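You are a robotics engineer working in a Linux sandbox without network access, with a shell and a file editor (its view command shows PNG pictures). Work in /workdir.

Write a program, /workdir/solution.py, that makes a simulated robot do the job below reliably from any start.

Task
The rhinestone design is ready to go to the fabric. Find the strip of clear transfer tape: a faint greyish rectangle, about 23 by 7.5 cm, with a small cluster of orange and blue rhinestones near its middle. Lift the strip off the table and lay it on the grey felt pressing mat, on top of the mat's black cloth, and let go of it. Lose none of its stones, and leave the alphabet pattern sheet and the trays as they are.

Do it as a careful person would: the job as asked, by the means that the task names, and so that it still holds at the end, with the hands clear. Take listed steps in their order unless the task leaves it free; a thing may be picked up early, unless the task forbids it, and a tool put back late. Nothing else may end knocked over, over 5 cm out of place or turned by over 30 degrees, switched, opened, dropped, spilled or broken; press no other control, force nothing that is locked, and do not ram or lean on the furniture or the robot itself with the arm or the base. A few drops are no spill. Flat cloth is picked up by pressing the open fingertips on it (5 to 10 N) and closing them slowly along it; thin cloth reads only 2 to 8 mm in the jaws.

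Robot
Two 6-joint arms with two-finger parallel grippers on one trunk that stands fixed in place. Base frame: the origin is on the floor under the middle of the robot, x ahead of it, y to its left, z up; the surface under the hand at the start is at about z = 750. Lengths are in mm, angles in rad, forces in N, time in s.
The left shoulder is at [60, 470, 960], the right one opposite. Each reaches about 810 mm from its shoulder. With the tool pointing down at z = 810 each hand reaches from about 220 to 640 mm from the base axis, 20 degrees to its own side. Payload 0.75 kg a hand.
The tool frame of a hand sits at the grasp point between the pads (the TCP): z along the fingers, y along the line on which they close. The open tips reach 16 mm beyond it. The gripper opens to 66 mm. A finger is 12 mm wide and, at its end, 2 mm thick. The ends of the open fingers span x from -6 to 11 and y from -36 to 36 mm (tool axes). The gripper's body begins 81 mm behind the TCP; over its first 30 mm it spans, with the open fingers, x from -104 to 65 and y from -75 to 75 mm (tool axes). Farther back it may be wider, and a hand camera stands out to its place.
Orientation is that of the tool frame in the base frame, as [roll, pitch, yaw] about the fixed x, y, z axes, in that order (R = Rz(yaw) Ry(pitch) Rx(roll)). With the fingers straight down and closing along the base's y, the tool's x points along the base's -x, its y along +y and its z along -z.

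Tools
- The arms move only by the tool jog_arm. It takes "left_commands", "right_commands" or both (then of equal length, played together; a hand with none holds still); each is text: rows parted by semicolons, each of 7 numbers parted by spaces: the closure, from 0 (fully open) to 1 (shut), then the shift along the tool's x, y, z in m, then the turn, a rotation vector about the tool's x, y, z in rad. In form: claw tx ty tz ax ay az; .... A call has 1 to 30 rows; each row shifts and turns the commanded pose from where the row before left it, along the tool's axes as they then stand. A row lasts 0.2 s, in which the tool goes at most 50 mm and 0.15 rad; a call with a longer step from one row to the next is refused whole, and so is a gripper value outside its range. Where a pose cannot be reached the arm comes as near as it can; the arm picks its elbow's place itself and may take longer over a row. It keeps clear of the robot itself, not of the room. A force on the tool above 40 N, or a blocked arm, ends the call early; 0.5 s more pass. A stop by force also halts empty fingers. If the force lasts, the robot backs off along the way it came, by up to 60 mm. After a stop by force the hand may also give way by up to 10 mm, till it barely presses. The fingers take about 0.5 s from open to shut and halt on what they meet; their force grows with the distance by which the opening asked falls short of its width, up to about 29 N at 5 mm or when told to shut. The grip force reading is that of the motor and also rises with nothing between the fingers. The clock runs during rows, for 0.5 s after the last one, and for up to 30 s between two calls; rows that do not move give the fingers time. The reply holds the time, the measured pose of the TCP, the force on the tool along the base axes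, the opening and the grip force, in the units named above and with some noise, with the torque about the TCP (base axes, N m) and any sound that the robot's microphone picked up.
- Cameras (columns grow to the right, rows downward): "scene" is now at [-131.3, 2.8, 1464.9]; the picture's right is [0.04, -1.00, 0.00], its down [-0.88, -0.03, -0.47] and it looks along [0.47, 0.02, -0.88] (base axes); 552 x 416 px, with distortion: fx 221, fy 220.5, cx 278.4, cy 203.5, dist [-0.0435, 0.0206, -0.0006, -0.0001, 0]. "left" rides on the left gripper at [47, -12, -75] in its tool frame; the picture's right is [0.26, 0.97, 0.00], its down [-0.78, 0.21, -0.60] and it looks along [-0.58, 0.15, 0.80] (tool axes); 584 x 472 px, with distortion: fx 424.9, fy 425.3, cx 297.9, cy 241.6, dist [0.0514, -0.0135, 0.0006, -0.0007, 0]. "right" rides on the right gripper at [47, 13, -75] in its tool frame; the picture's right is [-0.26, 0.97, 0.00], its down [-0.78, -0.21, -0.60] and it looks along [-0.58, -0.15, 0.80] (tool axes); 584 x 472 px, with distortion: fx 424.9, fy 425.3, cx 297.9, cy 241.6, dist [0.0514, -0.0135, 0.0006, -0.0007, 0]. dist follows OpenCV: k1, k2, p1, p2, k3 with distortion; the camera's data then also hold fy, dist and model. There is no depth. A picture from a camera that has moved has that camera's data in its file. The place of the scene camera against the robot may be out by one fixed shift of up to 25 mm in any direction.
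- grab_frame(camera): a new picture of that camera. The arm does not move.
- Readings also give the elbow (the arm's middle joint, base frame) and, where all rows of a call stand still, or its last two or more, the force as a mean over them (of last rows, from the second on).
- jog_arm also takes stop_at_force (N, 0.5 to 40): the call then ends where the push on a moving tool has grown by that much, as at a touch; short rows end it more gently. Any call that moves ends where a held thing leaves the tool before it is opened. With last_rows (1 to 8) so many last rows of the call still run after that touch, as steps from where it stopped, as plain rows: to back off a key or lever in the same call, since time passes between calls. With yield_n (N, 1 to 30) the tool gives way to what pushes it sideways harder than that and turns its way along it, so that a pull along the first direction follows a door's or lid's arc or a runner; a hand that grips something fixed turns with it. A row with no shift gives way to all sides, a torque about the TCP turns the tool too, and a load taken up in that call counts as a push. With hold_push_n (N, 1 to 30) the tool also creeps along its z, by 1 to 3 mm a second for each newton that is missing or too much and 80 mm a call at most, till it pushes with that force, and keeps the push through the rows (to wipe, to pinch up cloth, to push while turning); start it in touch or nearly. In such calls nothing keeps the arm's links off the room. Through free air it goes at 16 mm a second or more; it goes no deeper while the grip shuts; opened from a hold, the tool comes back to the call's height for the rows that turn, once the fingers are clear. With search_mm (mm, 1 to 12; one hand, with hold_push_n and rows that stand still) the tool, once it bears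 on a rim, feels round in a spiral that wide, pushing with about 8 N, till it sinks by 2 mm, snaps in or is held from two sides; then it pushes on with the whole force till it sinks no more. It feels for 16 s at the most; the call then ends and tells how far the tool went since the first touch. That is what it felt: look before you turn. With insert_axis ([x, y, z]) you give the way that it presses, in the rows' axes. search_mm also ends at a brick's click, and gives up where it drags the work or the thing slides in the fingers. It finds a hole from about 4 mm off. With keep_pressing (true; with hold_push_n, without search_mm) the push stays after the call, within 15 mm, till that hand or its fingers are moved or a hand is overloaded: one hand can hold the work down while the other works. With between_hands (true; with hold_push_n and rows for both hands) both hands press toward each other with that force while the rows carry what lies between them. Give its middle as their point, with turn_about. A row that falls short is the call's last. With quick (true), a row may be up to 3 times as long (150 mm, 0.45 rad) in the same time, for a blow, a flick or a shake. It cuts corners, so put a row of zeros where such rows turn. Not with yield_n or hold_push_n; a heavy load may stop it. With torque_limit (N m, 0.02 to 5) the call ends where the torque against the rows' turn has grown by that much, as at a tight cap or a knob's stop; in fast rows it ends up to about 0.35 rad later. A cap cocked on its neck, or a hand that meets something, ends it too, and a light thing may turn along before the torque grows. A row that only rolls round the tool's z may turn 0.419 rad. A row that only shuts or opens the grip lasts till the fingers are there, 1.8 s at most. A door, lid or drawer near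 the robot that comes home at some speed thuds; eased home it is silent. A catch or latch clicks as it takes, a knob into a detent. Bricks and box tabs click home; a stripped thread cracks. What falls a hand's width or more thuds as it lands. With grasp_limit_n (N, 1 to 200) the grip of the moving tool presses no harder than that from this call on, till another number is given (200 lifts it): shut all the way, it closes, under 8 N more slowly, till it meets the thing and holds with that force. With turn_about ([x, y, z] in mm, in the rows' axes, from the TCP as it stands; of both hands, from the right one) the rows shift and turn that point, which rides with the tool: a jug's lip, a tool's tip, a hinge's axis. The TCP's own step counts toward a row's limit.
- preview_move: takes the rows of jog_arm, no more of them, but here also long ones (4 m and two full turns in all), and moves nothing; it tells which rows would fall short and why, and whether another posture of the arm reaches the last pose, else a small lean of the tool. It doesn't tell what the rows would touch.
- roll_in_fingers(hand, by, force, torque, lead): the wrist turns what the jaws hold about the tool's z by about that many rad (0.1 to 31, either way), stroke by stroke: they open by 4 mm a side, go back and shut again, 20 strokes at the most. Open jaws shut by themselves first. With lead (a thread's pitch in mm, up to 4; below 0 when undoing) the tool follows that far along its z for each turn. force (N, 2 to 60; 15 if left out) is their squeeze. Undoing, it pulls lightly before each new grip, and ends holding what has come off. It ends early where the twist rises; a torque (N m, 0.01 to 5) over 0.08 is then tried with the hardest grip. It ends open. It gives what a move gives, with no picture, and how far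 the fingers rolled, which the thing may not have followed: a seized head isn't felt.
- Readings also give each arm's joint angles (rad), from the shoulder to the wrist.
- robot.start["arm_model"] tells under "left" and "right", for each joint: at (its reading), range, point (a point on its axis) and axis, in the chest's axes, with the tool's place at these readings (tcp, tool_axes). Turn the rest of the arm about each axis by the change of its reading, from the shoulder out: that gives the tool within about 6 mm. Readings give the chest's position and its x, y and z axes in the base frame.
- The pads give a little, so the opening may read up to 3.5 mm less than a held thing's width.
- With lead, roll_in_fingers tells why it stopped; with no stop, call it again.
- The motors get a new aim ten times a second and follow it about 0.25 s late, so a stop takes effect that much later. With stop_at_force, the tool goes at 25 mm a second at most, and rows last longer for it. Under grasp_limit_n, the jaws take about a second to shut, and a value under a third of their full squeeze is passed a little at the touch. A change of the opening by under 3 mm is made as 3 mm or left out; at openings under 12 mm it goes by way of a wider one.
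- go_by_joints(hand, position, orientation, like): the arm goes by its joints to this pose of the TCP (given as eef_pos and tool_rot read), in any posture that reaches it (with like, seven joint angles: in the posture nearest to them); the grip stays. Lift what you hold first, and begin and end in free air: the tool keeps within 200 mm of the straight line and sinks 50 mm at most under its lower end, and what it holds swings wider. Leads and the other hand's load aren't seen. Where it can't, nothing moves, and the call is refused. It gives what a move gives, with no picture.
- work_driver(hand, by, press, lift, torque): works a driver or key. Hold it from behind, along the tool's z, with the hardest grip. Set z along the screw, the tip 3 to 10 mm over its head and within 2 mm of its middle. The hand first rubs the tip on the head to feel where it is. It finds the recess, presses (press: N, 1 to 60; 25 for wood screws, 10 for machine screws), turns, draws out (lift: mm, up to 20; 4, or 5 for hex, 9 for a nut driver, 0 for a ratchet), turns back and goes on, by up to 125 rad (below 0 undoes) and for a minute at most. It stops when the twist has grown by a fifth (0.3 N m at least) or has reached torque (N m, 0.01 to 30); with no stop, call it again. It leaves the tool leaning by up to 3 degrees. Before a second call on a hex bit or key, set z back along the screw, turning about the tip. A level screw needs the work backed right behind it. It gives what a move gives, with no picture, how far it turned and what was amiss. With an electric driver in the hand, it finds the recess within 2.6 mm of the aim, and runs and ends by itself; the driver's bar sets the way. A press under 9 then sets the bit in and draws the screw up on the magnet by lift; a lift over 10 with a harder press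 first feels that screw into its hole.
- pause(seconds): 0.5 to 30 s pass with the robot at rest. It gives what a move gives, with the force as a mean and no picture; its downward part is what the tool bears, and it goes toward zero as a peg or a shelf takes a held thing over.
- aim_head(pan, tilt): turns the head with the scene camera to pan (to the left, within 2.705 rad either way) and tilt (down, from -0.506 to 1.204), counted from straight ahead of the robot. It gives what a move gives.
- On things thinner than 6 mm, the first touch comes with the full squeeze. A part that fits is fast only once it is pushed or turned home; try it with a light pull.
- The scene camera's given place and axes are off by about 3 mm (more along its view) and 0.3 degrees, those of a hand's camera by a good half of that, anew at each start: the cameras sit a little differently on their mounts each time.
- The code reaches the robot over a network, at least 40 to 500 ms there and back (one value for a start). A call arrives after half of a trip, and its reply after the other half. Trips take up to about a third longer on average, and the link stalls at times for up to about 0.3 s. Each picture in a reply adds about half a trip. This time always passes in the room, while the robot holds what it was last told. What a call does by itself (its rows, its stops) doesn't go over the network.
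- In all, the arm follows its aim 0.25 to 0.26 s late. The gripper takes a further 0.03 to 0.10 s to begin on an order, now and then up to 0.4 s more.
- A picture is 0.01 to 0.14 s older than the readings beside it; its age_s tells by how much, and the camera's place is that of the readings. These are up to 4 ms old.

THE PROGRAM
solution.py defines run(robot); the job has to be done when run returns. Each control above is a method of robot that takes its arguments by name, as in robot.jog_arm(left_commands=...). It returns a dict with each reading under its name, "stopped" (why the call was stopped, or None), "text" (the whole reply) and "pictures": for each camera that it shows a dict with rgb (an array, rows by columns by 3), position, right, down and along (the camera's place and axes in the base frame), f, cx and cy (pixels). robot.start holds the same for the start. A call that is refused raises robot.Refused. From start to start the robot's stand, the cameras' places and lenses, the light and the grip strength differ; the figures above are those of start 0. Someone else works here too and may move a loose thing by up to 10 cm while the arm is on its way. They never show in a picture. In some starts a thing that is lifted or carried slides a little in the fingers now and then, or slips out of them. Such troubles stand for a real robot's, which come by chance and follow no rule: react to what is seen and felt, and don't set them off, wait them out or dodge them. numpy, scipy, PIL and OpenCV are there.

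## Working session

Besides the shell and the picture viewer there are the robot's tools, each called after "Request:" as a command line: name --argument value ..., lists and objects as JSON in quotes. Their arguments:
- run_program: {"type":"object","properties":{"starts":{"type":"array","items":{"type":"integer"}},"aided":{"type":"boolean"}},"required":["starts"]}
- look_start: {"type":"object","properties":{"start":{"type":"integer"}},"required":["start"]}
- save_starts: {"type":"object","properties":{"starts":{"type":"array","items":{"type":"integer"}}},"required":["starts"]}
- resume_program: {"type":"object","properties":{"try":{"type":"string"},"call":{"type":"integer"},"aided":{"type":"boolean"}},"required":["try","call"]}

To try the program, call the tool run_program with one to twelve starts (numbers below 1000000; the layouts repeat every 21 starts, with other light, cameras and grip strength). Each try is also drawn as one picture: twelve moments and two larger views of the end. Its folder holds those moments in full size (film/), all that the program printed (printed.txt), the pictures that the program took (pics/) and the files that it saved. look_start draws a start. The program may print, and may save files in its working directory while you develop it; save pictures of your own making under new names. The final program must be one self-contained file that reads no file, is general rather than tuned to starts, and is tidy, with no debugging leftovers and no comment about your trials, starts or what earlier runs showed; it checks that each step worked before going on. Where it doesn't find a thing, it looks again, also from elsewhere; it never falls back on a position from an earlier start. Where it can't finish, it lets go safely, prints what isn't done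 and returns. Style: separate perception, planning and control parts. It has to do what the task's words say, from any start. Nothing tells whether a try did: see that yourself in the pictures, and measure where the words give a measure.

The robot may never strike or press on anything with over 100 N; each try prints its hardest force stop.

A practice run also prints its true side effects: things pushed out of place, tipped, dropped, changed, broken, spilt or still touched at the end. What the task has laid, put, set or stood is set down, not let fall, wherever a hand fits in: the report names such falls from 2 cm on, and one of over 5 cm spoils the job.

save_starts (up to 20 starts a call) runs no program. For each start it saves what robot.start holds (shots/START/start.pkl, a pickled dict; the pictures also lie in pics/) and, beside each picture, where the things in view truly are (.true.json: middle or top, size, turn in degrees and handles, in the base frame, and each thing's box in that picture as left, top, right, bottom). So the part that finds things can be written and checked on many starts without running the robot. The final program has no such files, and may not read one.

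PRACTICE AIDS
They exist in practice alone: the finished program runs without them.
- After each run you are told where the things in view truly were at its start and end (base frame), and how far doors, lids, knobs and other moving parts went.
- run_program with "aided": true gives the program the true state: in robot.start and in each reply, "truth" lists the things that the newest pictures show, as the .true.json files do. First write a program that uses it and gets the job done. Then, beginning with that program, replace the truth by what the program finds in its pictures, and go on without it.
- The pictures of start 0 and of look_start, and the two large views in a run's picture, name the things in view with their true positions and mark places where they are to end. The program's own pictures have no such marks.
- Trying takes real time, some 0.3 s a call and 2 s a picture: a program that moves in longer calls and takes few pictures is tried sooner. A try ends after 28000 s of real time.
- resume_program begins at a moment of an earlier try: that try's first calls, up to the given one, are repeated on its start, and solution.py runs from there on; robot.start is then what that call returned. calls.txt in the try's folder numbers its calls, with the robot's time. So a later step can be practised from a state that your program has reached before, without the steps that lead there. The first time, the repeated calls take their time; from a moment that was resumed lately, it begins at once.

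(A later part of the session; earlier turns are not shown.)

View /workdir/m_scene_0.png

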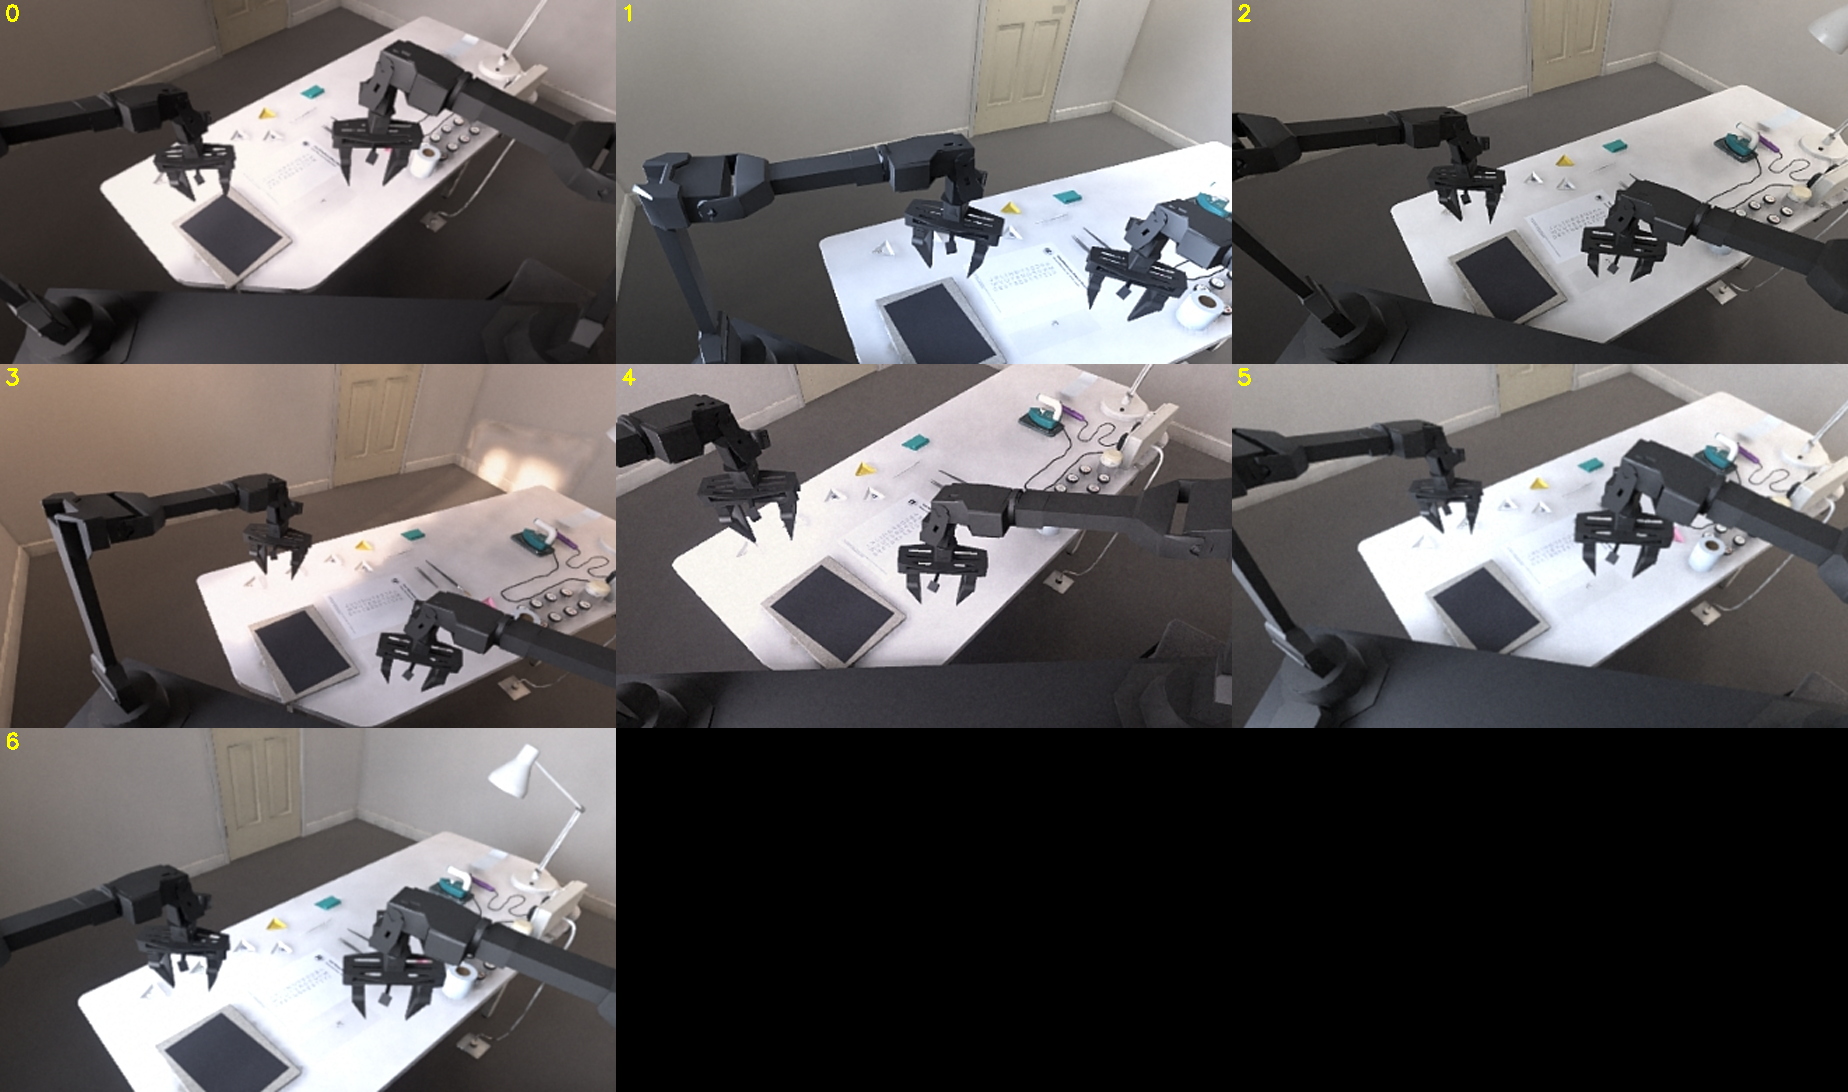

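```bash
cd /workdir; cat > mont2.py <<'E'
import pickle,numpy as np,cv2,sys
for k in (0,9,18):
    ims=[]
    for s in range(k,k+9):
        d=pickle.load(open(f'shots/{s}/start.pkl','rb'))
        im=d['pictures']['right']['rgb'].copy()
        cv2.putText(im,str(s),(5,20),0,0.7,(255,255,0),2); ims.append(im)
    cv2.imwrite(f'm_right_{k}.png',np.vstack([np.hstack(ims[i:i+3]) for i in (0,3,6)])[:,:,::-1])
E
python3 mont2.py
```

```text
(no output)
```

View /workdir/m_right_0.png

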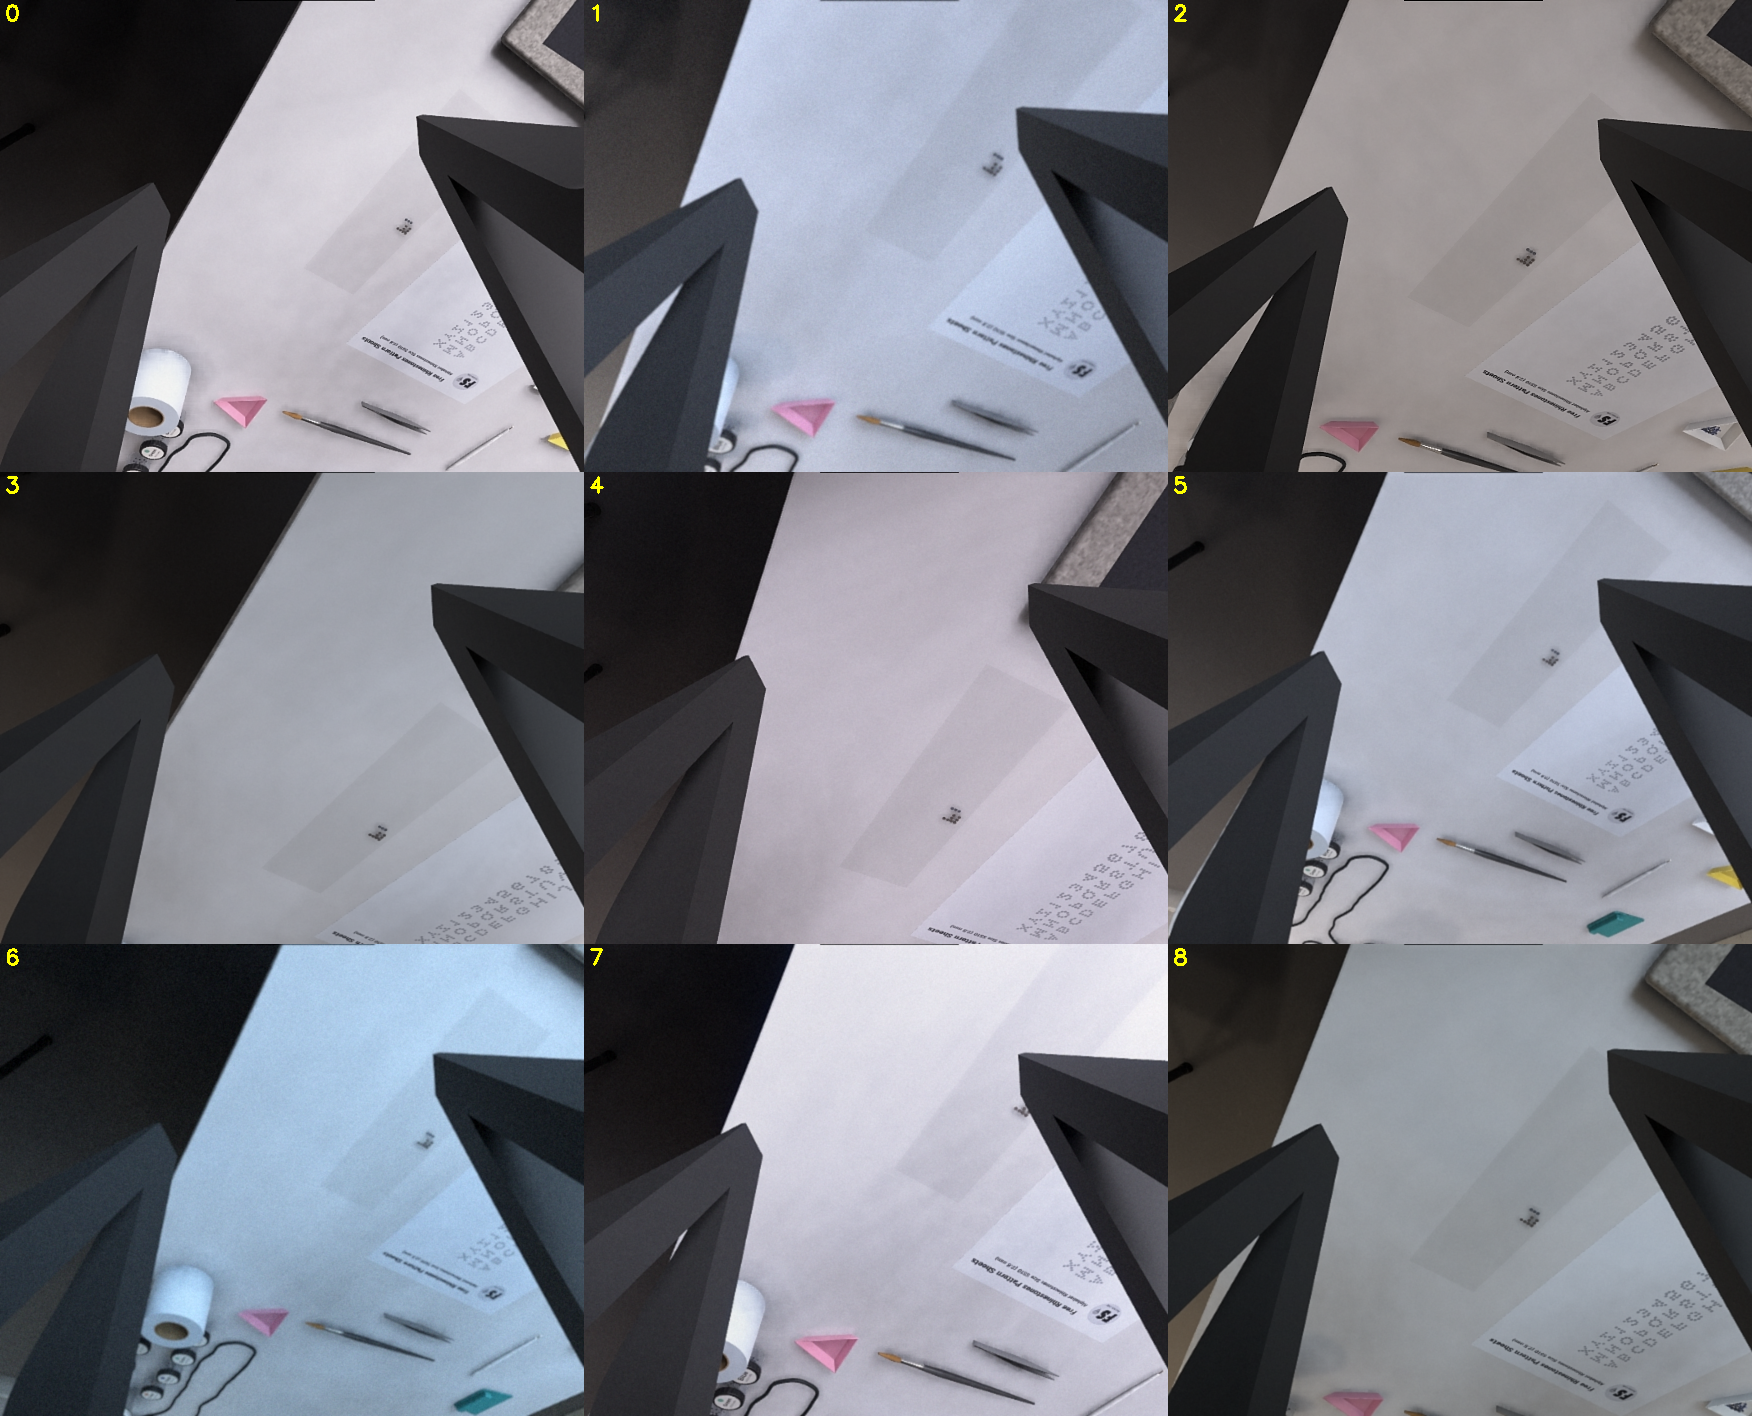

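```bash
cd /workdir; mkdir -p dev; cat > dev/lib0.py <<'E'
import numpy as np, cv2, pickle
from scipy.spatial.transform import Rotation as Rot
np.set_printoptions(precision=1, suppress=True, linewidth=200)
SH={'left':np.array([60,470,960.]),'right':np.array([60,-470,960.])}
def frame(yaw, tilt=0.0):
    """tool down; -x_tool points to heading yaw; tilt leans the fingers toward heading"""
    R0=np.array([[-1,0,0],[0,1,0],[0,0,-1.]])
    return Rot.from_euler('z',yaw).as_matrix()@Rot.from_euler('y',-tilt).as_matrix()@R0
class Arm:
    def __init__(s,robot,side):
        s.r=robot; s.side=side; s.last=robot.start; s.claw=0.0
        s.log=[]
    @property
    def p(s): return np.array(s.last[s.side+'_eef_pos'])
    @property
    def R(s): return Rot.from_euler('xyz',s.last[s.side+'_tool_rot']).as_matrix()
    def jog(s,rows,tag='',**kw):
        txt='; '.join(' '.join(f'{v:.5f}' for v in r) for r in rows)
        s.last=s.r.jog_arm(**{s.side+'_commands':txt},**kw)
        s.show(tag); return s.last
    def show(s,tag):
        l=s.last;k=s.side
        print(f"[{tag}] t={l['time']} p={s.p} rot={l[k+'_tool_rot']} F={l[k+'_wrist_force']} T={l[k+'_torque']} gap={l[k+'_finger_gap']} gf={l[k+'_gripper_force']} q={l[k+'_joint angles']} stop={l['stopped']} pics={list(l.get('pictures',{}))}")
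        for t in l.get('truth',[]) or []:
            if t['name']=='transfer tape': print('      tape',{k:v for k,v in t.items() if k not in('name','box','corners')})
    def rows(s,p,R,step=30,astep=0.12,claw=None,n=None):
        p0,R0=s.p,s.R
        if R is None: R=R0
        rv=Rot.from_matrix(R0.T@R).as_rotvec(); d=np.asarray(p,float)-p0
        n=n or int(max(1,np.ceil(np.linalg.norm(d)/step),np.ceil(np.linalg.norm(rv)/astep)))
        out=[]
        for i in range(n):
            Ri=R0@Rot.from_rotvec(rv*i/n).as_matrix()
            out.append([s.claw,*(Ri.T@d/n/1000),*(rv/n)])
        return out
    def move(s,p,R=None,tag='move',step=30,astep=0.12,**kw):
        rows=s.rows(p,R,step,astep)
        for i in range(0,len(rows),30): s.jog(rows[i:i+30],tag,**kw)
        return s.last
    def grab(s,cam=None,name=None):
        r=s.r.grab_frame(camera=cam or s.side)
        s.log.append((name,r)); return r
    def save(s,fn='log.pkl'):
        pickle.dump(s.log,open(fn,'wb'))
def thing(rep,name):
    return [t for t in rep['truth'] if t['name']==name and 'centre' in t][0]
E
cat > dev/e1.py <<'E'
def run(robot):
    print([a for a in dir(robot) if not a.startswith('_')])
    import os; print(os.getcwd())
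    print(robot.start.keys()); print(robot.start['truth'])
    A=Arm(robot,'left')
    t=thing(robot.start,'transfer tape'); c=np.array(t['centre']); oc=np.array(t['own_corners'])
    u=oc[1]-oc[0]; u/=np.linalg.norm(u)   # toward left end
    head=np.arctan2(-u[1],-u[0])
    B=Arm(robot,'right')
    B.move([300,-330,1000],frame(0.3),'park'); A.last=B.last
    print(B.last['text'])
    A.move(c+u*130+[0,0,170],frame(head),'over')
    print(A.last['text'])
    r=A.grab(name='over'); print(r.keys(), r['text'])
    A.jog([[0,0,0,0,0,0,0]]*3,'still')
    A.move(c+u*130+[0,0,170],frame(head),'over')
    A.grab(name='over2')
    A.move(c+u*80+[0,0,70],frame(head,0.3),'low')
    A.grab(name='low')
    A.move(c+u*20+[0,0,45],frame(head,0.5),'low')
    A.grab(name='low2')
    A.grab('scene',name='scene')
    txt='; '.join(' '.join(f'{v:.5f}' for v in r) for r in A.rows(c+u*80+[0,0,16],frame(head+1.57),n=1))
    r=robot.preview_move(left_commands=txt); print(r)
    A.save()
E
cat dev/lib0.py dev/e1.py > solution.py
```

```text
(no output)
```

Request:
run_program --starts '[0]' --aided true

```text
start 0: the program ran to its end; ended at 9 s after 12 calls; force stops 0; side effects: none; picture: runs/003_start0/film.png
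truly, at the start (base frame, mm): transfer tape middle [515.0, -38.0, 750.0], its own corners [[617.0, -96.0, 750.0], [463.0, 68.0, 750.0], [413.0, 21.0, 750.0], [568.0, -143.0, 750.0]], 100% lying open; pressing mat top [407.0, 230.0, 762.0], turned -135.0 degrees; black patch middle [405.0, 228.0, 762.0], its own corners [[420.0, 379.0, 762.0], [260.0, 187.0, 762.0], [390.0, 78.0, 762.0], [551.0, 270.0, 762.0]], 100% lying open; pressing mat middle [407.0, 230.0, 756.0], turned -135.0 degrees; pattern sheet middle [672.0, 64.0, 750.0], its own corners [[849.0, 25.0, 750.0], [649.0, 244.0, 750.0], [494.0, 102.0, 750.0], [694.0, -117.0, 750.0]], 100% lying open; tray of orange stones middle [608.0, 481.0, 755.0], turned 135.0 degrees; tray of green stones middle [714.0, 375.0, 755.0], turned 135.0 degrees
truly, at the end (base frame, mm): transfer tape middle [515.0, -38.0, 750.0], its own corners [[617.0, -96.0, 750.0], [463.0, 68.0, 750.0], [413.0, 21.0, 750.0], [568.0, -143.0, 750.0]], 100% lying open; pressing mat top [407.0, 230.0, 762.0], turned -135.0 degrees; rhinestone middle [530.0, -30.0, 751.0], turned -156.0 degrees; rhinestone middle [533.0, -28.0, 751.0], turned 17.0 degrees; rhinestone middle [535.0, -26.0, 751.0], turned -26.0 degrees; rhinestone middle [538.0, -31.0, 751.0], turned -136.0 degrees; rhinestone middle [542.0, -28.0, 751.0], turned -48.0 degrees; rhinestone middle [541.0, -34.0, 751.0], turned -4.0 degrees; rhinestone middle [539.0, -40.0, 751.0], turned -48.0 degrees; rhinestone middle [544.0, -30.0, 751.0], turned -22.0 degrees; rhinestone middle [541.0, -37.0, 751.0], turned -10.0 degrees; rhinestone middle [544.0, -35.0, 751.0], turned 38.0 degrees; rhinestone middle [547.0, -33.0, 751.0], turned -36.0 degrees; pattern sheet middle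 [672.0, 64.0, 750.0], its own corners [[849.0, 25.0, 750.0], [649.0, 244.0, 750.0], [494.0, 102.0, 750.0], [694.0, -117.0, 750.0]], 100% lying open; black patch middle [405.0, 228.0, 762.0], its own corners [[420.0, 379.0, 762.0], [260.0, 187.0, 762.0], [390.0, 78.0, 762.0], [551.0, 270.0, 762.0]], 100% lying open; pressing mat middle [407.0, 230.0, 756.0], turned -135.0 degrees
truly, parts that move: tweezer leg turns from 0 (shut) to 4 (open) degrees: -0 at the start, -0 to -0 on the way, -0 at the end
 -96.0, 750.0], [463.0, 68.0, 750.0], [413.0, 21.0, 750.0], [568.0, -143.0, 750.0]], 'lies_open': 1.0}, {'name': 'pressing mat', 'top': [407.0, 230.0, 762.0], 'size': [280.0, 210.0], 'yaw': -135.0}, {'name': 'rhinestone', 'centre': [530.0, -30.0, 751.0], 'size': [3.0, 3.0, 1.0], 'yaw': -156.0, 'tilt': 180, 'foot_top_z': [751.0, 752.0]}, {'name': 'rhinestone', 'centre': [533.0, -28.0, 751.0], 'size': [3.0, 3.0, 1.0], 'yaw': 17.0, 'tilt': 180, 'foot_top_z': [751.0, 752.0]}, {'name': 'rhinestone', 'centre': [535.0, -26.0, 751.0], 'size': [3.0, 3.0, 1.0], 'yaw': -26.0, 'tilt': 180, 'foot_top_z': [751.0, 752.0]}, {'name': 'rhinestone', 'centre': [538.0, -31.0, 751.0], 'size': [3.0, 3.0, 1.0], 'yaw': -136.0, 'tilt': 180, 'foot_top_z': [751.0, 752.0]}, {'name': 'rhinestone', 'centre': [542.0, -28.0, 751.0], 'size': [3.0, 3.0, 1.0], 'yaw': -48.0, 'tilt': 180, 'foot_top_z': [751.0, 752.0]}, {'name': 'rhinestone', 'centre': [541.0, -34.0, 751.0], 'size': [3.0, 3.0, 1.0], 'yaw': -4.0, 'tilt': 180, 'foot_top_z': [751.0, 752.0]}, {'name': 'rhinestone', 'centre': [539.0, -40.0, 751.0], 'size': [3.0, 3.0, 1.0], 'yaw': -48.0, 'tilt': 180, 'foot_top_z': [751.0, 752.0]}, {'name': 'rhinestone', 'centre': [544.0, -30.0, 751.0], 'size': [3.0, 3.0, 1.0], 'yaw': -22.0, 'tilt': 180, 'foot_top_z':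 [751.0, 752.0]}, {'name': 'rhinestone', 'centre': [541.0, -37.0, 751.0], 'size': [3.0, 3.0, 1.0], 'yaw': -10.0, 'tilt': 180, 'foot_top_z': [751.0, 752.0]}, {'name': 'rhinestone', 'centre': [544.0, -35.0, 751.0], 'size': [3.0, 3.0, 1.0], 'yaw': 38.0, 'tilt': 180, 'foot_top_z': [751.0, 752.0]}, {'name': 'rhinestone', 'centre': [547.0, -33.0, 751.0], 'size': [3.0, 3.0, 1.0], 'yaw': -36.0, 'tilt': 180, 'foot_top_z': [751.0, 752.0]}, {'name': 'pattern sheet', 'centre': [672.0, 64.0, 750.0], 'corners': [[694.0, -117.0, 750.0], [849.0, 25.0, 750.0], [649.0, 244.0, 750.0], [494.0, 102.0, 750.0]], 'top_z': 750.0, 'own_corners': [[849.0, 25.0, 750.0], [649.0, 244.0, 750.0], [494.0, 102.0, 750.0], [694.0, -117.0, 750.0]], 'lies_open': 1.0}, {'name': 'black patch', 'centre': [405.0, 228.0, 762.0], 'corners': [[260.0, 187.0, 762.0], [390.0, 78.0, 762.0], [551.0, 270.0, 762.0], [420.0, 379.0, 762.0]], 'top_z': 762.0, 'own_corners': [[420.0, 379.0, 762.0], [260.0, 187.0, 762.0], [390.0, 78.0, 762.0], [551.0, 270.0, 762.0]], 'lies_open': 1.0}, {'name': 'pressing mat', 'centre': [407.0, 230.0, 756.0], 'size': [290.0, 220.0, 12.0], 'yaw': -135.0, 'tilt': 0, 'foot_top_z': [750.0, 762.0]}], 'pictures': {}}
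```

```bash
cd /workdir; ls -R runs/003_start0; cut -c1-600 runs/003_start0/printed.txt; cat runs/003_start0/calls.txt | cut -c1-200
```

```text
runs/003_start0:
calls.txt
film
film.png
log.pkl
pics
printed.txt
solution.py

runs/003_start0/film:
00_0s.png
01_0s.png
02_5s.png
03_5s.png
04_5s.png
05_5s.png
06_9s.png
07_9s.png
08_9s.png
09_9s.png
10_9s.png
11_9s.png

runs/003_start0/pics:
000_left.json
000_left.png
000_right.json
000_right.png
000_scene.json
000_scene.png
003_left.json
003_left.png
007_left.json
007_left.png
009_left.json
009_left.png
011_left.json
011_left.png
012_scene.json
012_scene.png
['Refused', 'start']
/workdir/runs/003_start0
dict_keys(['stopped', 'text', 'time', 'left_eef_pos', 'left_tool_rot', 'left_wrist_force', 'left_torque', 'left_finger_gap', 'left_gripper_force', 'left_joint angles', 'left_elbow', 'right_eef_pos', 'right_tool_rot', 'right_wrist_force', 'right_torque', 'right_finger_gap', 'right_gripper_force', 'right_joint angles', 'right_elbow', 'chest position', 'chest axes', 'head pan, tilt', 'truth', 'pictures', 'arm_model'])
[{'name': 'transfer tape', 'centre': [515.0, -38.0, 750.0], 'corners': [[568.0, -143.0, 750.0], [617.0, -96.0, 750.0], [463.0, 68.0, 750.0], [413.0, 21.0, 750.0]], 'top_z': 750.0, 'own_corners': [[617.0, -96.0, 750.0], [463.0, 68.0, 750.0], [413.0, 21.0, 750.0], [568.0, -143.0, 750.0]], 'lies_open': 1.0}, {'name': 'pressing mat', 'top': [407.0, 230.0, 762.0], 'size': [280.0, 210.0], 'yaw': -135.0}, {'name': 'black patch', 'centre': [405.0, 228.0, 762.0], 'corners': [[260.0, 187.0, 762.0], [390.0, 78.0, 762.0], [551.0, 270.0, 762.0], [420.0, 379.0, 762.0]], 'top_z': 762.0, 'own_corners': [[420.
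[park] t=2.2 p=[ 301.3 -327.3  999.7] rot=[3.135, -0.007, -2.845] F=[11.2, 6.6, 4.7] T=[-0.22, 0.3, 0.02] gap=65.9 gf=0.1 q=[0.527, -0.232, 0.0, 2.026, 0.009, 1.354, 0.227] stop=None pics=[]
      tape {'centre': [515.0, -38.0, 750.0], 'top_z': 750.0, 'own_corners': [[617.0, -96.0, 750.0], [463.0, 68.0, 750.0], [413.0, 21.0, 750.0], [568.0, -143.0, 750.0]], 'lies_open': 1.0}
time: 2.2
left_eef_pos: [353.2, 222.5, 963.3]
left_tool_rot: [3.136, -0.008, 3.14]
left_wrist_force: [-4.0, 1.8, -1.6]
left_torque: [-0.11, -0.24, 0.03]
left_finger_gap: 65.9
left_gripper_force: 0.0
left_joint angles: [0.7, 0.131, 0.0, 1.731, 0.003, 1.29, 0.696]
left_elbow: [135.1, 407.1, 1249.9]
right_eef_pos: [301.3, -327.3, 999.7]
right_tool_rot: [3.135, -0.007, -2.845]
right_wrist_force: [11.2, 6.6, 4.7]
right_torque: [-0.22, 0.3, 0.02]
right_finger_gap: 65.9
right_gripper_force: 0.1
right_joint angles: [0.527, -0.232, 0.0, 2.026, 0.009, 1.354, 0.227]
right_elbow: [50.1, -475.9, 1266.1]
right joints allow a turn about the tool's z of: [2.793, -3.142]
chest position: [-0.1, 0.1, 959.9]
chest axes: [[1.0, 0.0, 0.0], [0.0, 1.0, 0.0], [0.0, 0.0, 1.0]]
head pan, tilt: [0.037, 1.086]
[over] t=4.2 p=[426.3  60.6 921.9] rot=[-3.14, 0.0, 2.333] F=[-19.2, 21.4, -5.0] T=[-0.22, -0.27, 0.03] gap=65.9 gf=0.0 q=[0.841, 0.761, 0.0, 0.86, 0.002, 1.522, 0.031] stop=None pics=[]
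      tape {'centre': [515.0, -38.0, 750.0], 'top_z': 750.0, 'own_corners': [[617.0, -96.0, 750.0], [463.0, 68.0, 750.0], [413.0, 21.0, 750.0], [568.0, -143.0, 750.0]], 'lies_open': 1.0}
time: 4.2
left_eef_pos: [426.3, 60.6, 921.9]
left_tool_rot: [-3.14, 0.0, 2.333]
left_wrist_force: [-19.2, 21.4, -5.0]
left_torque: [-0.22, -0.27, 0.03]
left_finger_gap: 65.9
left_gripper_force: 0.0
left_joint angles: [0.841, 0.761, 0.0, 0.86, 0.002, 1.522, 0.031]
left_elbow: [226.9, 284.1, 1136.0]
right_eef_pos: [300.9, -329.2, 998.7]
right_tool_rot: [3.135, -0.007, -2.845]
right_wrist_force: [10.4, 7.4, 3.4]
right_torque: [-0.21, 0.31, -0.04]
right_finger_gap: 65.9
right_gripper_force: 0.1
right_joint angles: [0.522, -0.236, 0.0, 2.032, 0.009, 1.351, 0.223]
right_elbow: [50.1, -475.9, 1266.1]
left joints allow a turn about the tool's z of: [2.967, -2.967]
chest position: [-0.1, 0.1, 959.9]
chest axes: [[1.0, 0.0, 0.0], [0.0, 1.0, 0.0], [0.0, 0.0, 1.0]]
head pan, tilt: [0.037, 1.086]
dict_keys(['stopped', 'text', 'taken', 'truth', 'pictures']) taken
[still] t=5.4 p=[427.3  58.9 922. ] rot=[-3.14, 0.002, 2.33] F=[-19.7, 22.2, -4.8] T=[-0.26, -0.33, 0.06] gap=65.9 gf=0.0 q=[0.841, 0.768, 0.0, 0.845, 0.002, 1.527, 0.03] stop=None pics=[]
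      tape {'centre': [515.0, -38.0, 750.0], 'top_z': 750.0, 'own_corners': [[617.0, -96.0, 750.0], [463.0, 68.0, 750.0], [413.0, 21.0, 750.0], [568.0, -143.0, 750.0]], 'lies_open': 1.0}
[over] t=6.2 p=[425.5  56.6 920.4] rot=[-3.14, -0.002, 2.325] F=[-19.7, 23.7, -5.3] T=[-0.35, -0.2, 0.01] gap=65.9 gf=0.1 q=[0.846, 0.775, 0.0, 0.836, 0.002, 1.534, 0.03] stop=None pics=[]
      tape {'centre': [515.0, -38.0, 750.0], 'top_z': 750.0, 'own_corners': [[617.0, -96.0, 750.0], [463.0, 68.0, 750.0], [413.0, 21.0, 750.0], [568.0, -143.0, 750.0]], 'lies_open': 1.0}
[low] t=7.7 p=[462.4  18.  825.1] rot=[3.133, 0.304, 2.32] F=[4.4, -4.5, 5.7] T=[0.25, 0.24, -0.03] gap=65.9 gf=0.1 q=[0.848, 0.84, 0.0, 1.073, -0.019, 0.929, 0.035] stop=None pics=[]
      tape {'centre': [515.0, -38.0, 750.0], 'top_z': 750.0, 'own_corners': [[617.0, -96.0, 750.0], [463.0, 68.0, 750.0], [413.0, 21.0, 750.0], [568.0, -143.0, 750.0]], 'lies_open': 1.0}
[low] t=8.9 p=[495.7 -20.4 789.3] rot=[-3.138, 0.483, 2.321] F=[-18.4, 19.2, 4.7] T=[0.34, 0.2, 0.0] gap=65.9 gf=0.1 q=[0.846, 0.99, 0.0, 0.953, -0.014, 0.716, 0.033] stop=None pics=[]
      tape {'centre': [515.0, -38.0, 750.0], 'top_z': 750.0, 'own_corners': [[617.0, -96.0, 750.0], [463.0, 68.0, 750.0], [413.0, 21.0, 750.0], [568.0, -143.0, 750.0]], 'lies_open': 1.0}
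{'stopped': None, 'text': 'left hand would fall short: row 1 (row 1: joint 2 at its end (1 is at the shoulder); short by 2.0 mm and 0.105 rad; no clear posture reaches the last pose from here; it does with the tool turned by [-0.192, -0.175, 0.0] rad about the base axes)', 'left hand would fall short': 'row 1 (row 1: joint 2 at its end (1 is at the shoulder); short by 2.0 mm and 0.105 rad; no clear posture reaches the last pose from here; it does with the tool turned by [-0.192, -0.175, 0.0] rad about the base axes)', 'truth': [{'name': 'transfer tape', 'centre': [515.0, -38.0, 750.0], 'corner
1 2.2 s jog_arm
2 4.2 s jog_arm
3 4.2 s grab_frame
4 5.4 s jog_arm
5 6.2 s jog_arm
6 6.2 s grab_frame
7 7.7 s jog_arm
8 7.7 s grab_frame
9 8.9 s jog_arm
10 9.0 s grab_frame
11 9.1 s grab_frame
12 9.2 s preview_move
```

View /workdir/runs/003_start0/film.png

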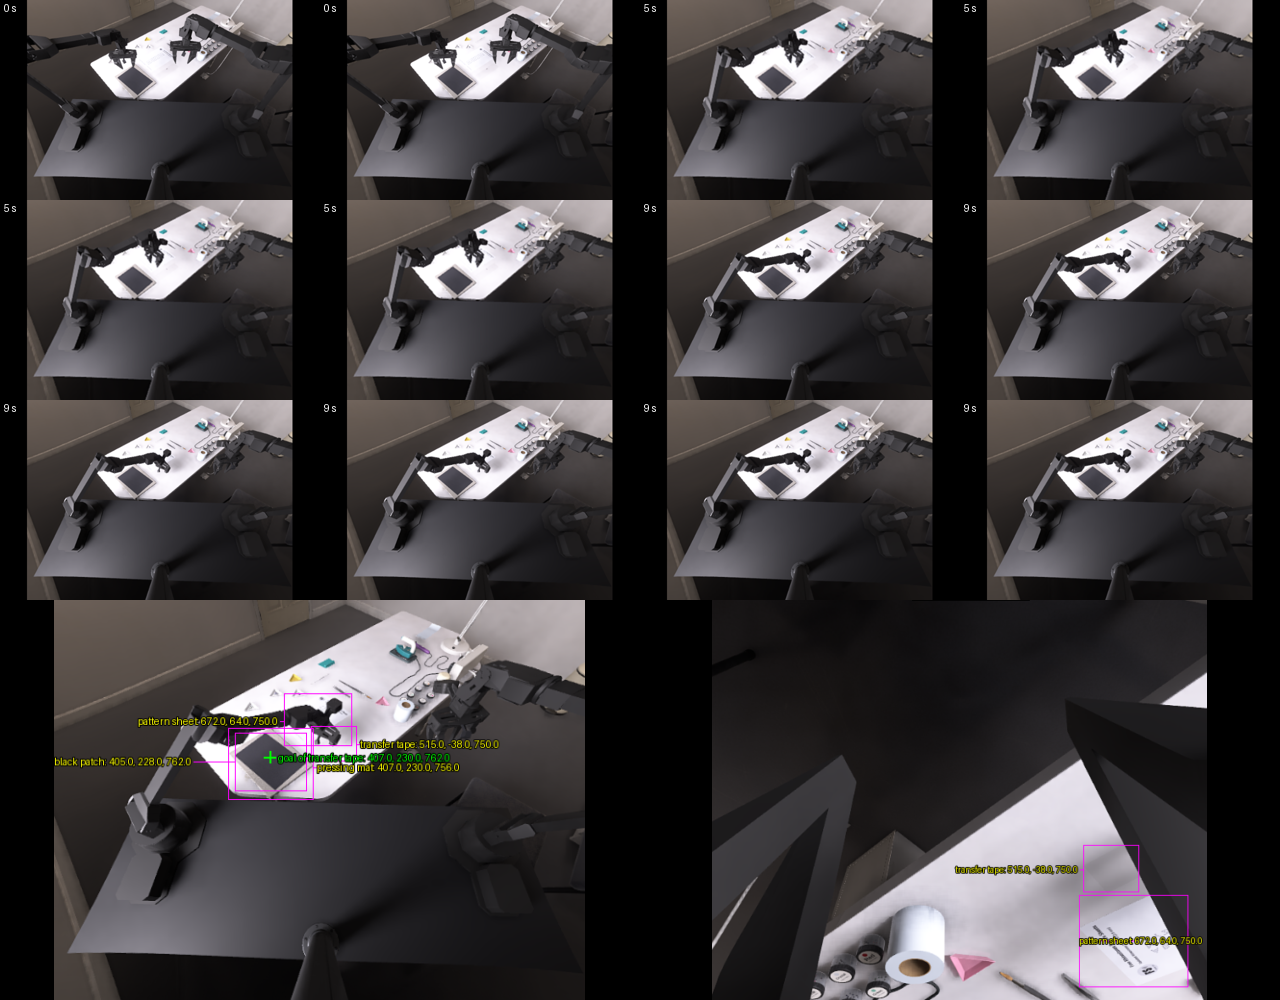

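```bash
cd /workdir; cat > dev/mont.py <<'E'
import sys,glob,cv2,numpy as np,os
# usage: mont.py out cols scale files...
out,cols,sc=sys.argv[1],int(sys.argv[2]),float(sys.argv[3]); fs=sys.argv[4:]
ims=[]
for f in fs:
    im=cv2.imread(f); im=cv2.resize(im,(int(584*sc),int(472*sc)),interpolation=cv2.INTER_AREA if sc<1 else cv2.INTER_CUBIC)
    cv2.putText(im,os.path.basename(f)[:-4],(5,20),0,0.6,(0,255,255),2); ims.append(im)
while len(ims)%cols: ims.append(np.zeros_like(ims[0]))
cv2.imwrite(out,np.vstack([np.hstack(ims[i:i+cols]) for i in range(0,len(ims),cols)]))
E
python3 dev/mont.py v.png 2 1.2 runs/003_start0/pics/0{03,07,09,11}_left.png
```

```text
(no output)
```

View /workdir/v.png

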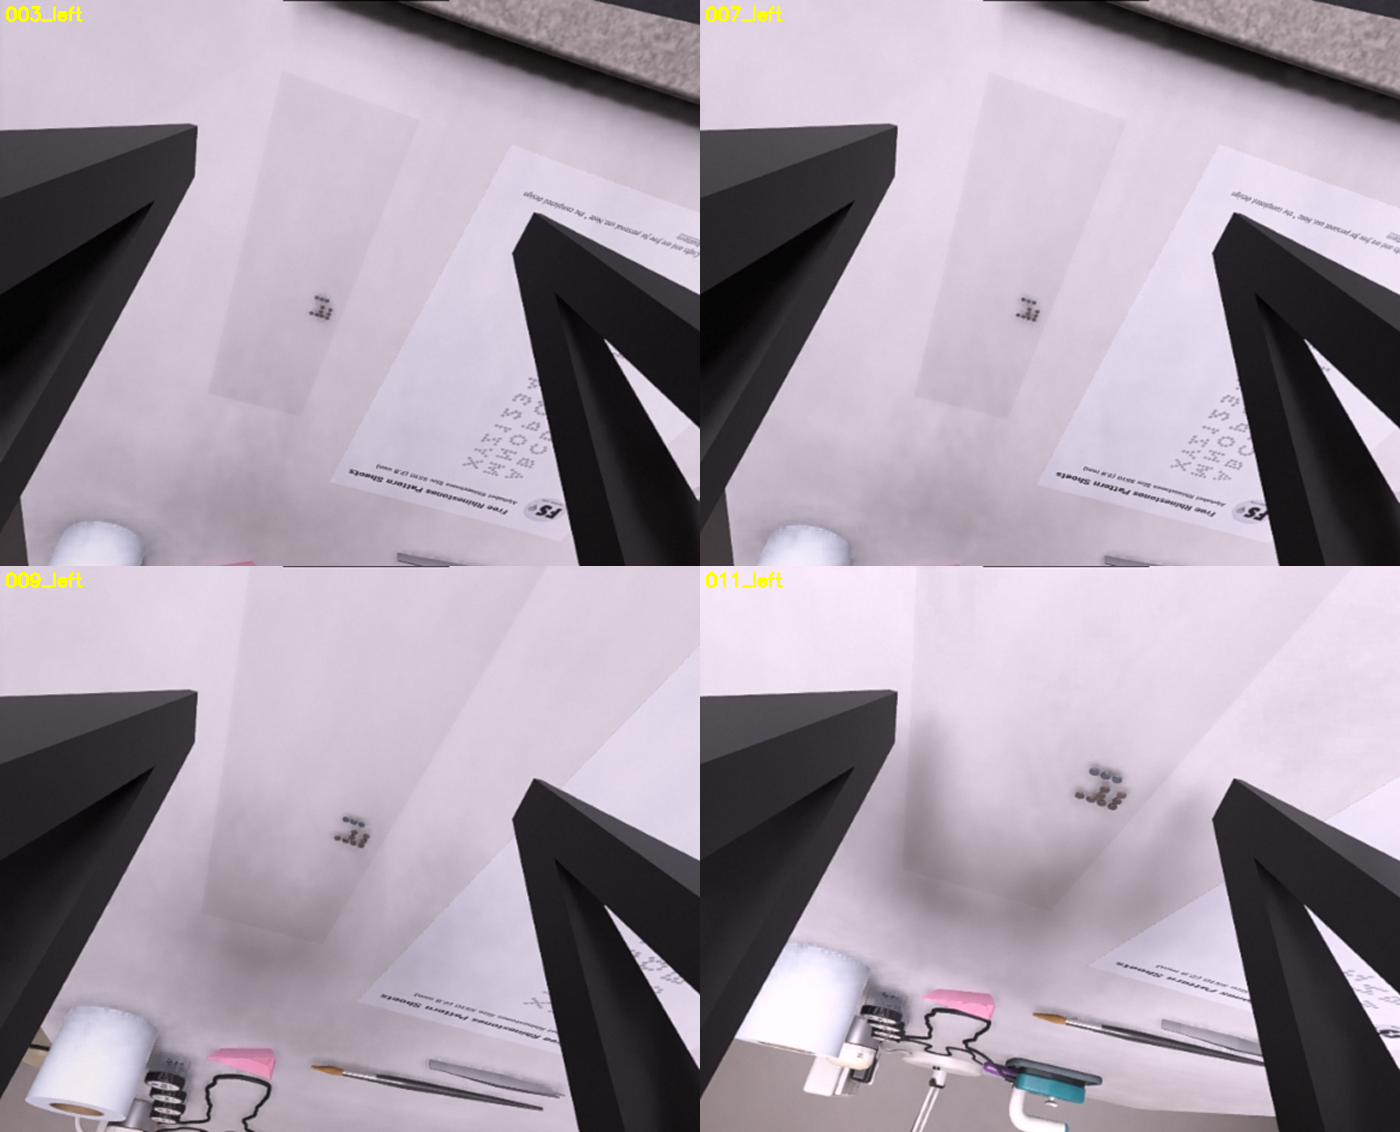

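```bash
cd /workdir; cat > dev/kin.py <<'E'
import numpy as np,pickle
from scipy.spatial.transform import Rotation as Rot
from scipy.optimize import least_squares
import sys; sys.path.insert(0,'dev')
from lib0 import frame
d=pickle.load(open('shots/0/start.pkl','rb'))
def fk(m,q):
    R=np.eye(3);t=np.zeros(3)
    for p,a,q0,qi in zip(m['point'],m['axis'],m['at'],q):
        a=np.array(a);n=np.linalg.norm(a)
        if n<.5: continue
        Ri=Rot.from_rotvec(a/n*(qi-q0)).as_matrix(); p=np.array(p)
        t=R@(p-Ri@p)+t; R=R@Ri
    return R@np.array(m['tcp'])+t+[0,0,960], R@np.array(m['tool_axes']).T
def ik(m,p,R,q0=None):
    idx=[0,1,3,4,5,6]; rg=np.array(m['range'])[idx]
    def f(x):
        q=np.zeros(7);q[idx]=x; a,B=fk(m,q)
        return np.r_[a-p,300*Rot.from_matrix(B@R.T).as_rotvec()]
    x0=np.array(m['at'])[idx] if q0 is None else q0
    r=least_squares(f,x0,bounds=(rg[:,0],rg[:,1]))
    return r.x,np.linalg.norm(r.fun)
if __name__=='__main__':
    m=d['arm_model']['left']
    np.set_printoptions(precision=2,suppress=True)
    h=-0.8
    for tilt in (0,0.1,0.2,0.3,0.45,0.6,0.8,1.0):
        for r in range(500,820,5):
            x,e=ik(m,np.array([60+r*np.cos(h),470+r*np.sin(h),762]),frame(h,tilt))
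            if e>0.5: break
            last=(r,x)
        print(tilt,last)
E
python3 dev/kin.py
```

```text
0 (595, array([ 0.8 ,  1.18,  0.57,  0.  ,  1.38, -0.  ]))
0.1 (615, array([ 0.8 ,  1.19,  0.57,  0.  ,  1.28, -0.  ]))
0.2 (635, array([ 0.8 ,  1.19,  0.57,  0.  ,  1.18, -0.  ]))
0.3 (655, array([ 0.8 ,  1.21,  0.56,  0.  ,  1.08, -0.  ]))
0.45 (680, array([ 0.8 ,  1.2 ,  0.6 ,  0.  ,  0.89, -0.  ]))
0.6 (700, array([ 0.8 ,  1.19,  0.68,  0.  ,  0.67, -0.  ]))
0.8 (725, array([ 0.8 ,  1.21,  0.73, -0.  ,  0.4 , -0.  ]))
1.0 (735, array([ 0.8 ,  1.21,  0.85, -0.  ,  0.09, -0.  ]))
```

```bash
cd /workdir; cat > dev/e2.py <<'E'
def run(robot):
    A=Arm(robot,'left')
    t=thing(robot.start,'transfer tape'); c=np.array(t['centre']); oc=np.array(t['own_corners'])
    u=oc[1]-oc[0]; u/=np.linalg.norm(u)   # toward left end
    head=np.arctan2(-u[1],-u[0])
    B=Arm(robot,'right')
    B.move([330,-260,950],frame(0.9,0.2),'park'); A.last=B.last
    along = c[0]<460
    if along:
        R=frame(head+np.pi/2); g=c+u*72; A.claw=0.1
    else:
        R=frame(head,0.25); g=c+u*85; A.claw=0.25
    A.move(g+[0,0,120],R,'over')
    A.move(g+[0,0,35],R,'low',step=15)
    A.move(g+[0,0,35],R,'low')
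    A.grab(name='low')
    ax=[float(v) for v in A.R.T@[0,0,-1]]
    A.jog([[A.claw,0,0,0,0,0,0]]*15,'press',hold_push_n=7,insert_axis=ax)
    print(A.last['text'])
    A.grab(name='press'); A.grab('right')
    A.jog([[k,0,0,0,0,0,0] for k in np.linspace(A.claw,1,15)]+[[1,0,0,0,0,0,0]]*3,'close',hold_push_n=7,insert_axis=ax)
    print(A.last['text'])
    A.claw=1
    A.grab(name='close'); A.grab('right')
    for h in (30,50,60,70):
        A.move(A.p+[0,0,h],None,'lift',step=8)
        A.grab(); A.grab('right')
    A.grab('scene')
    A.save()
E
cat dev/lib0.py dev/e2.py > solution.py
```

```text
(no output)
```

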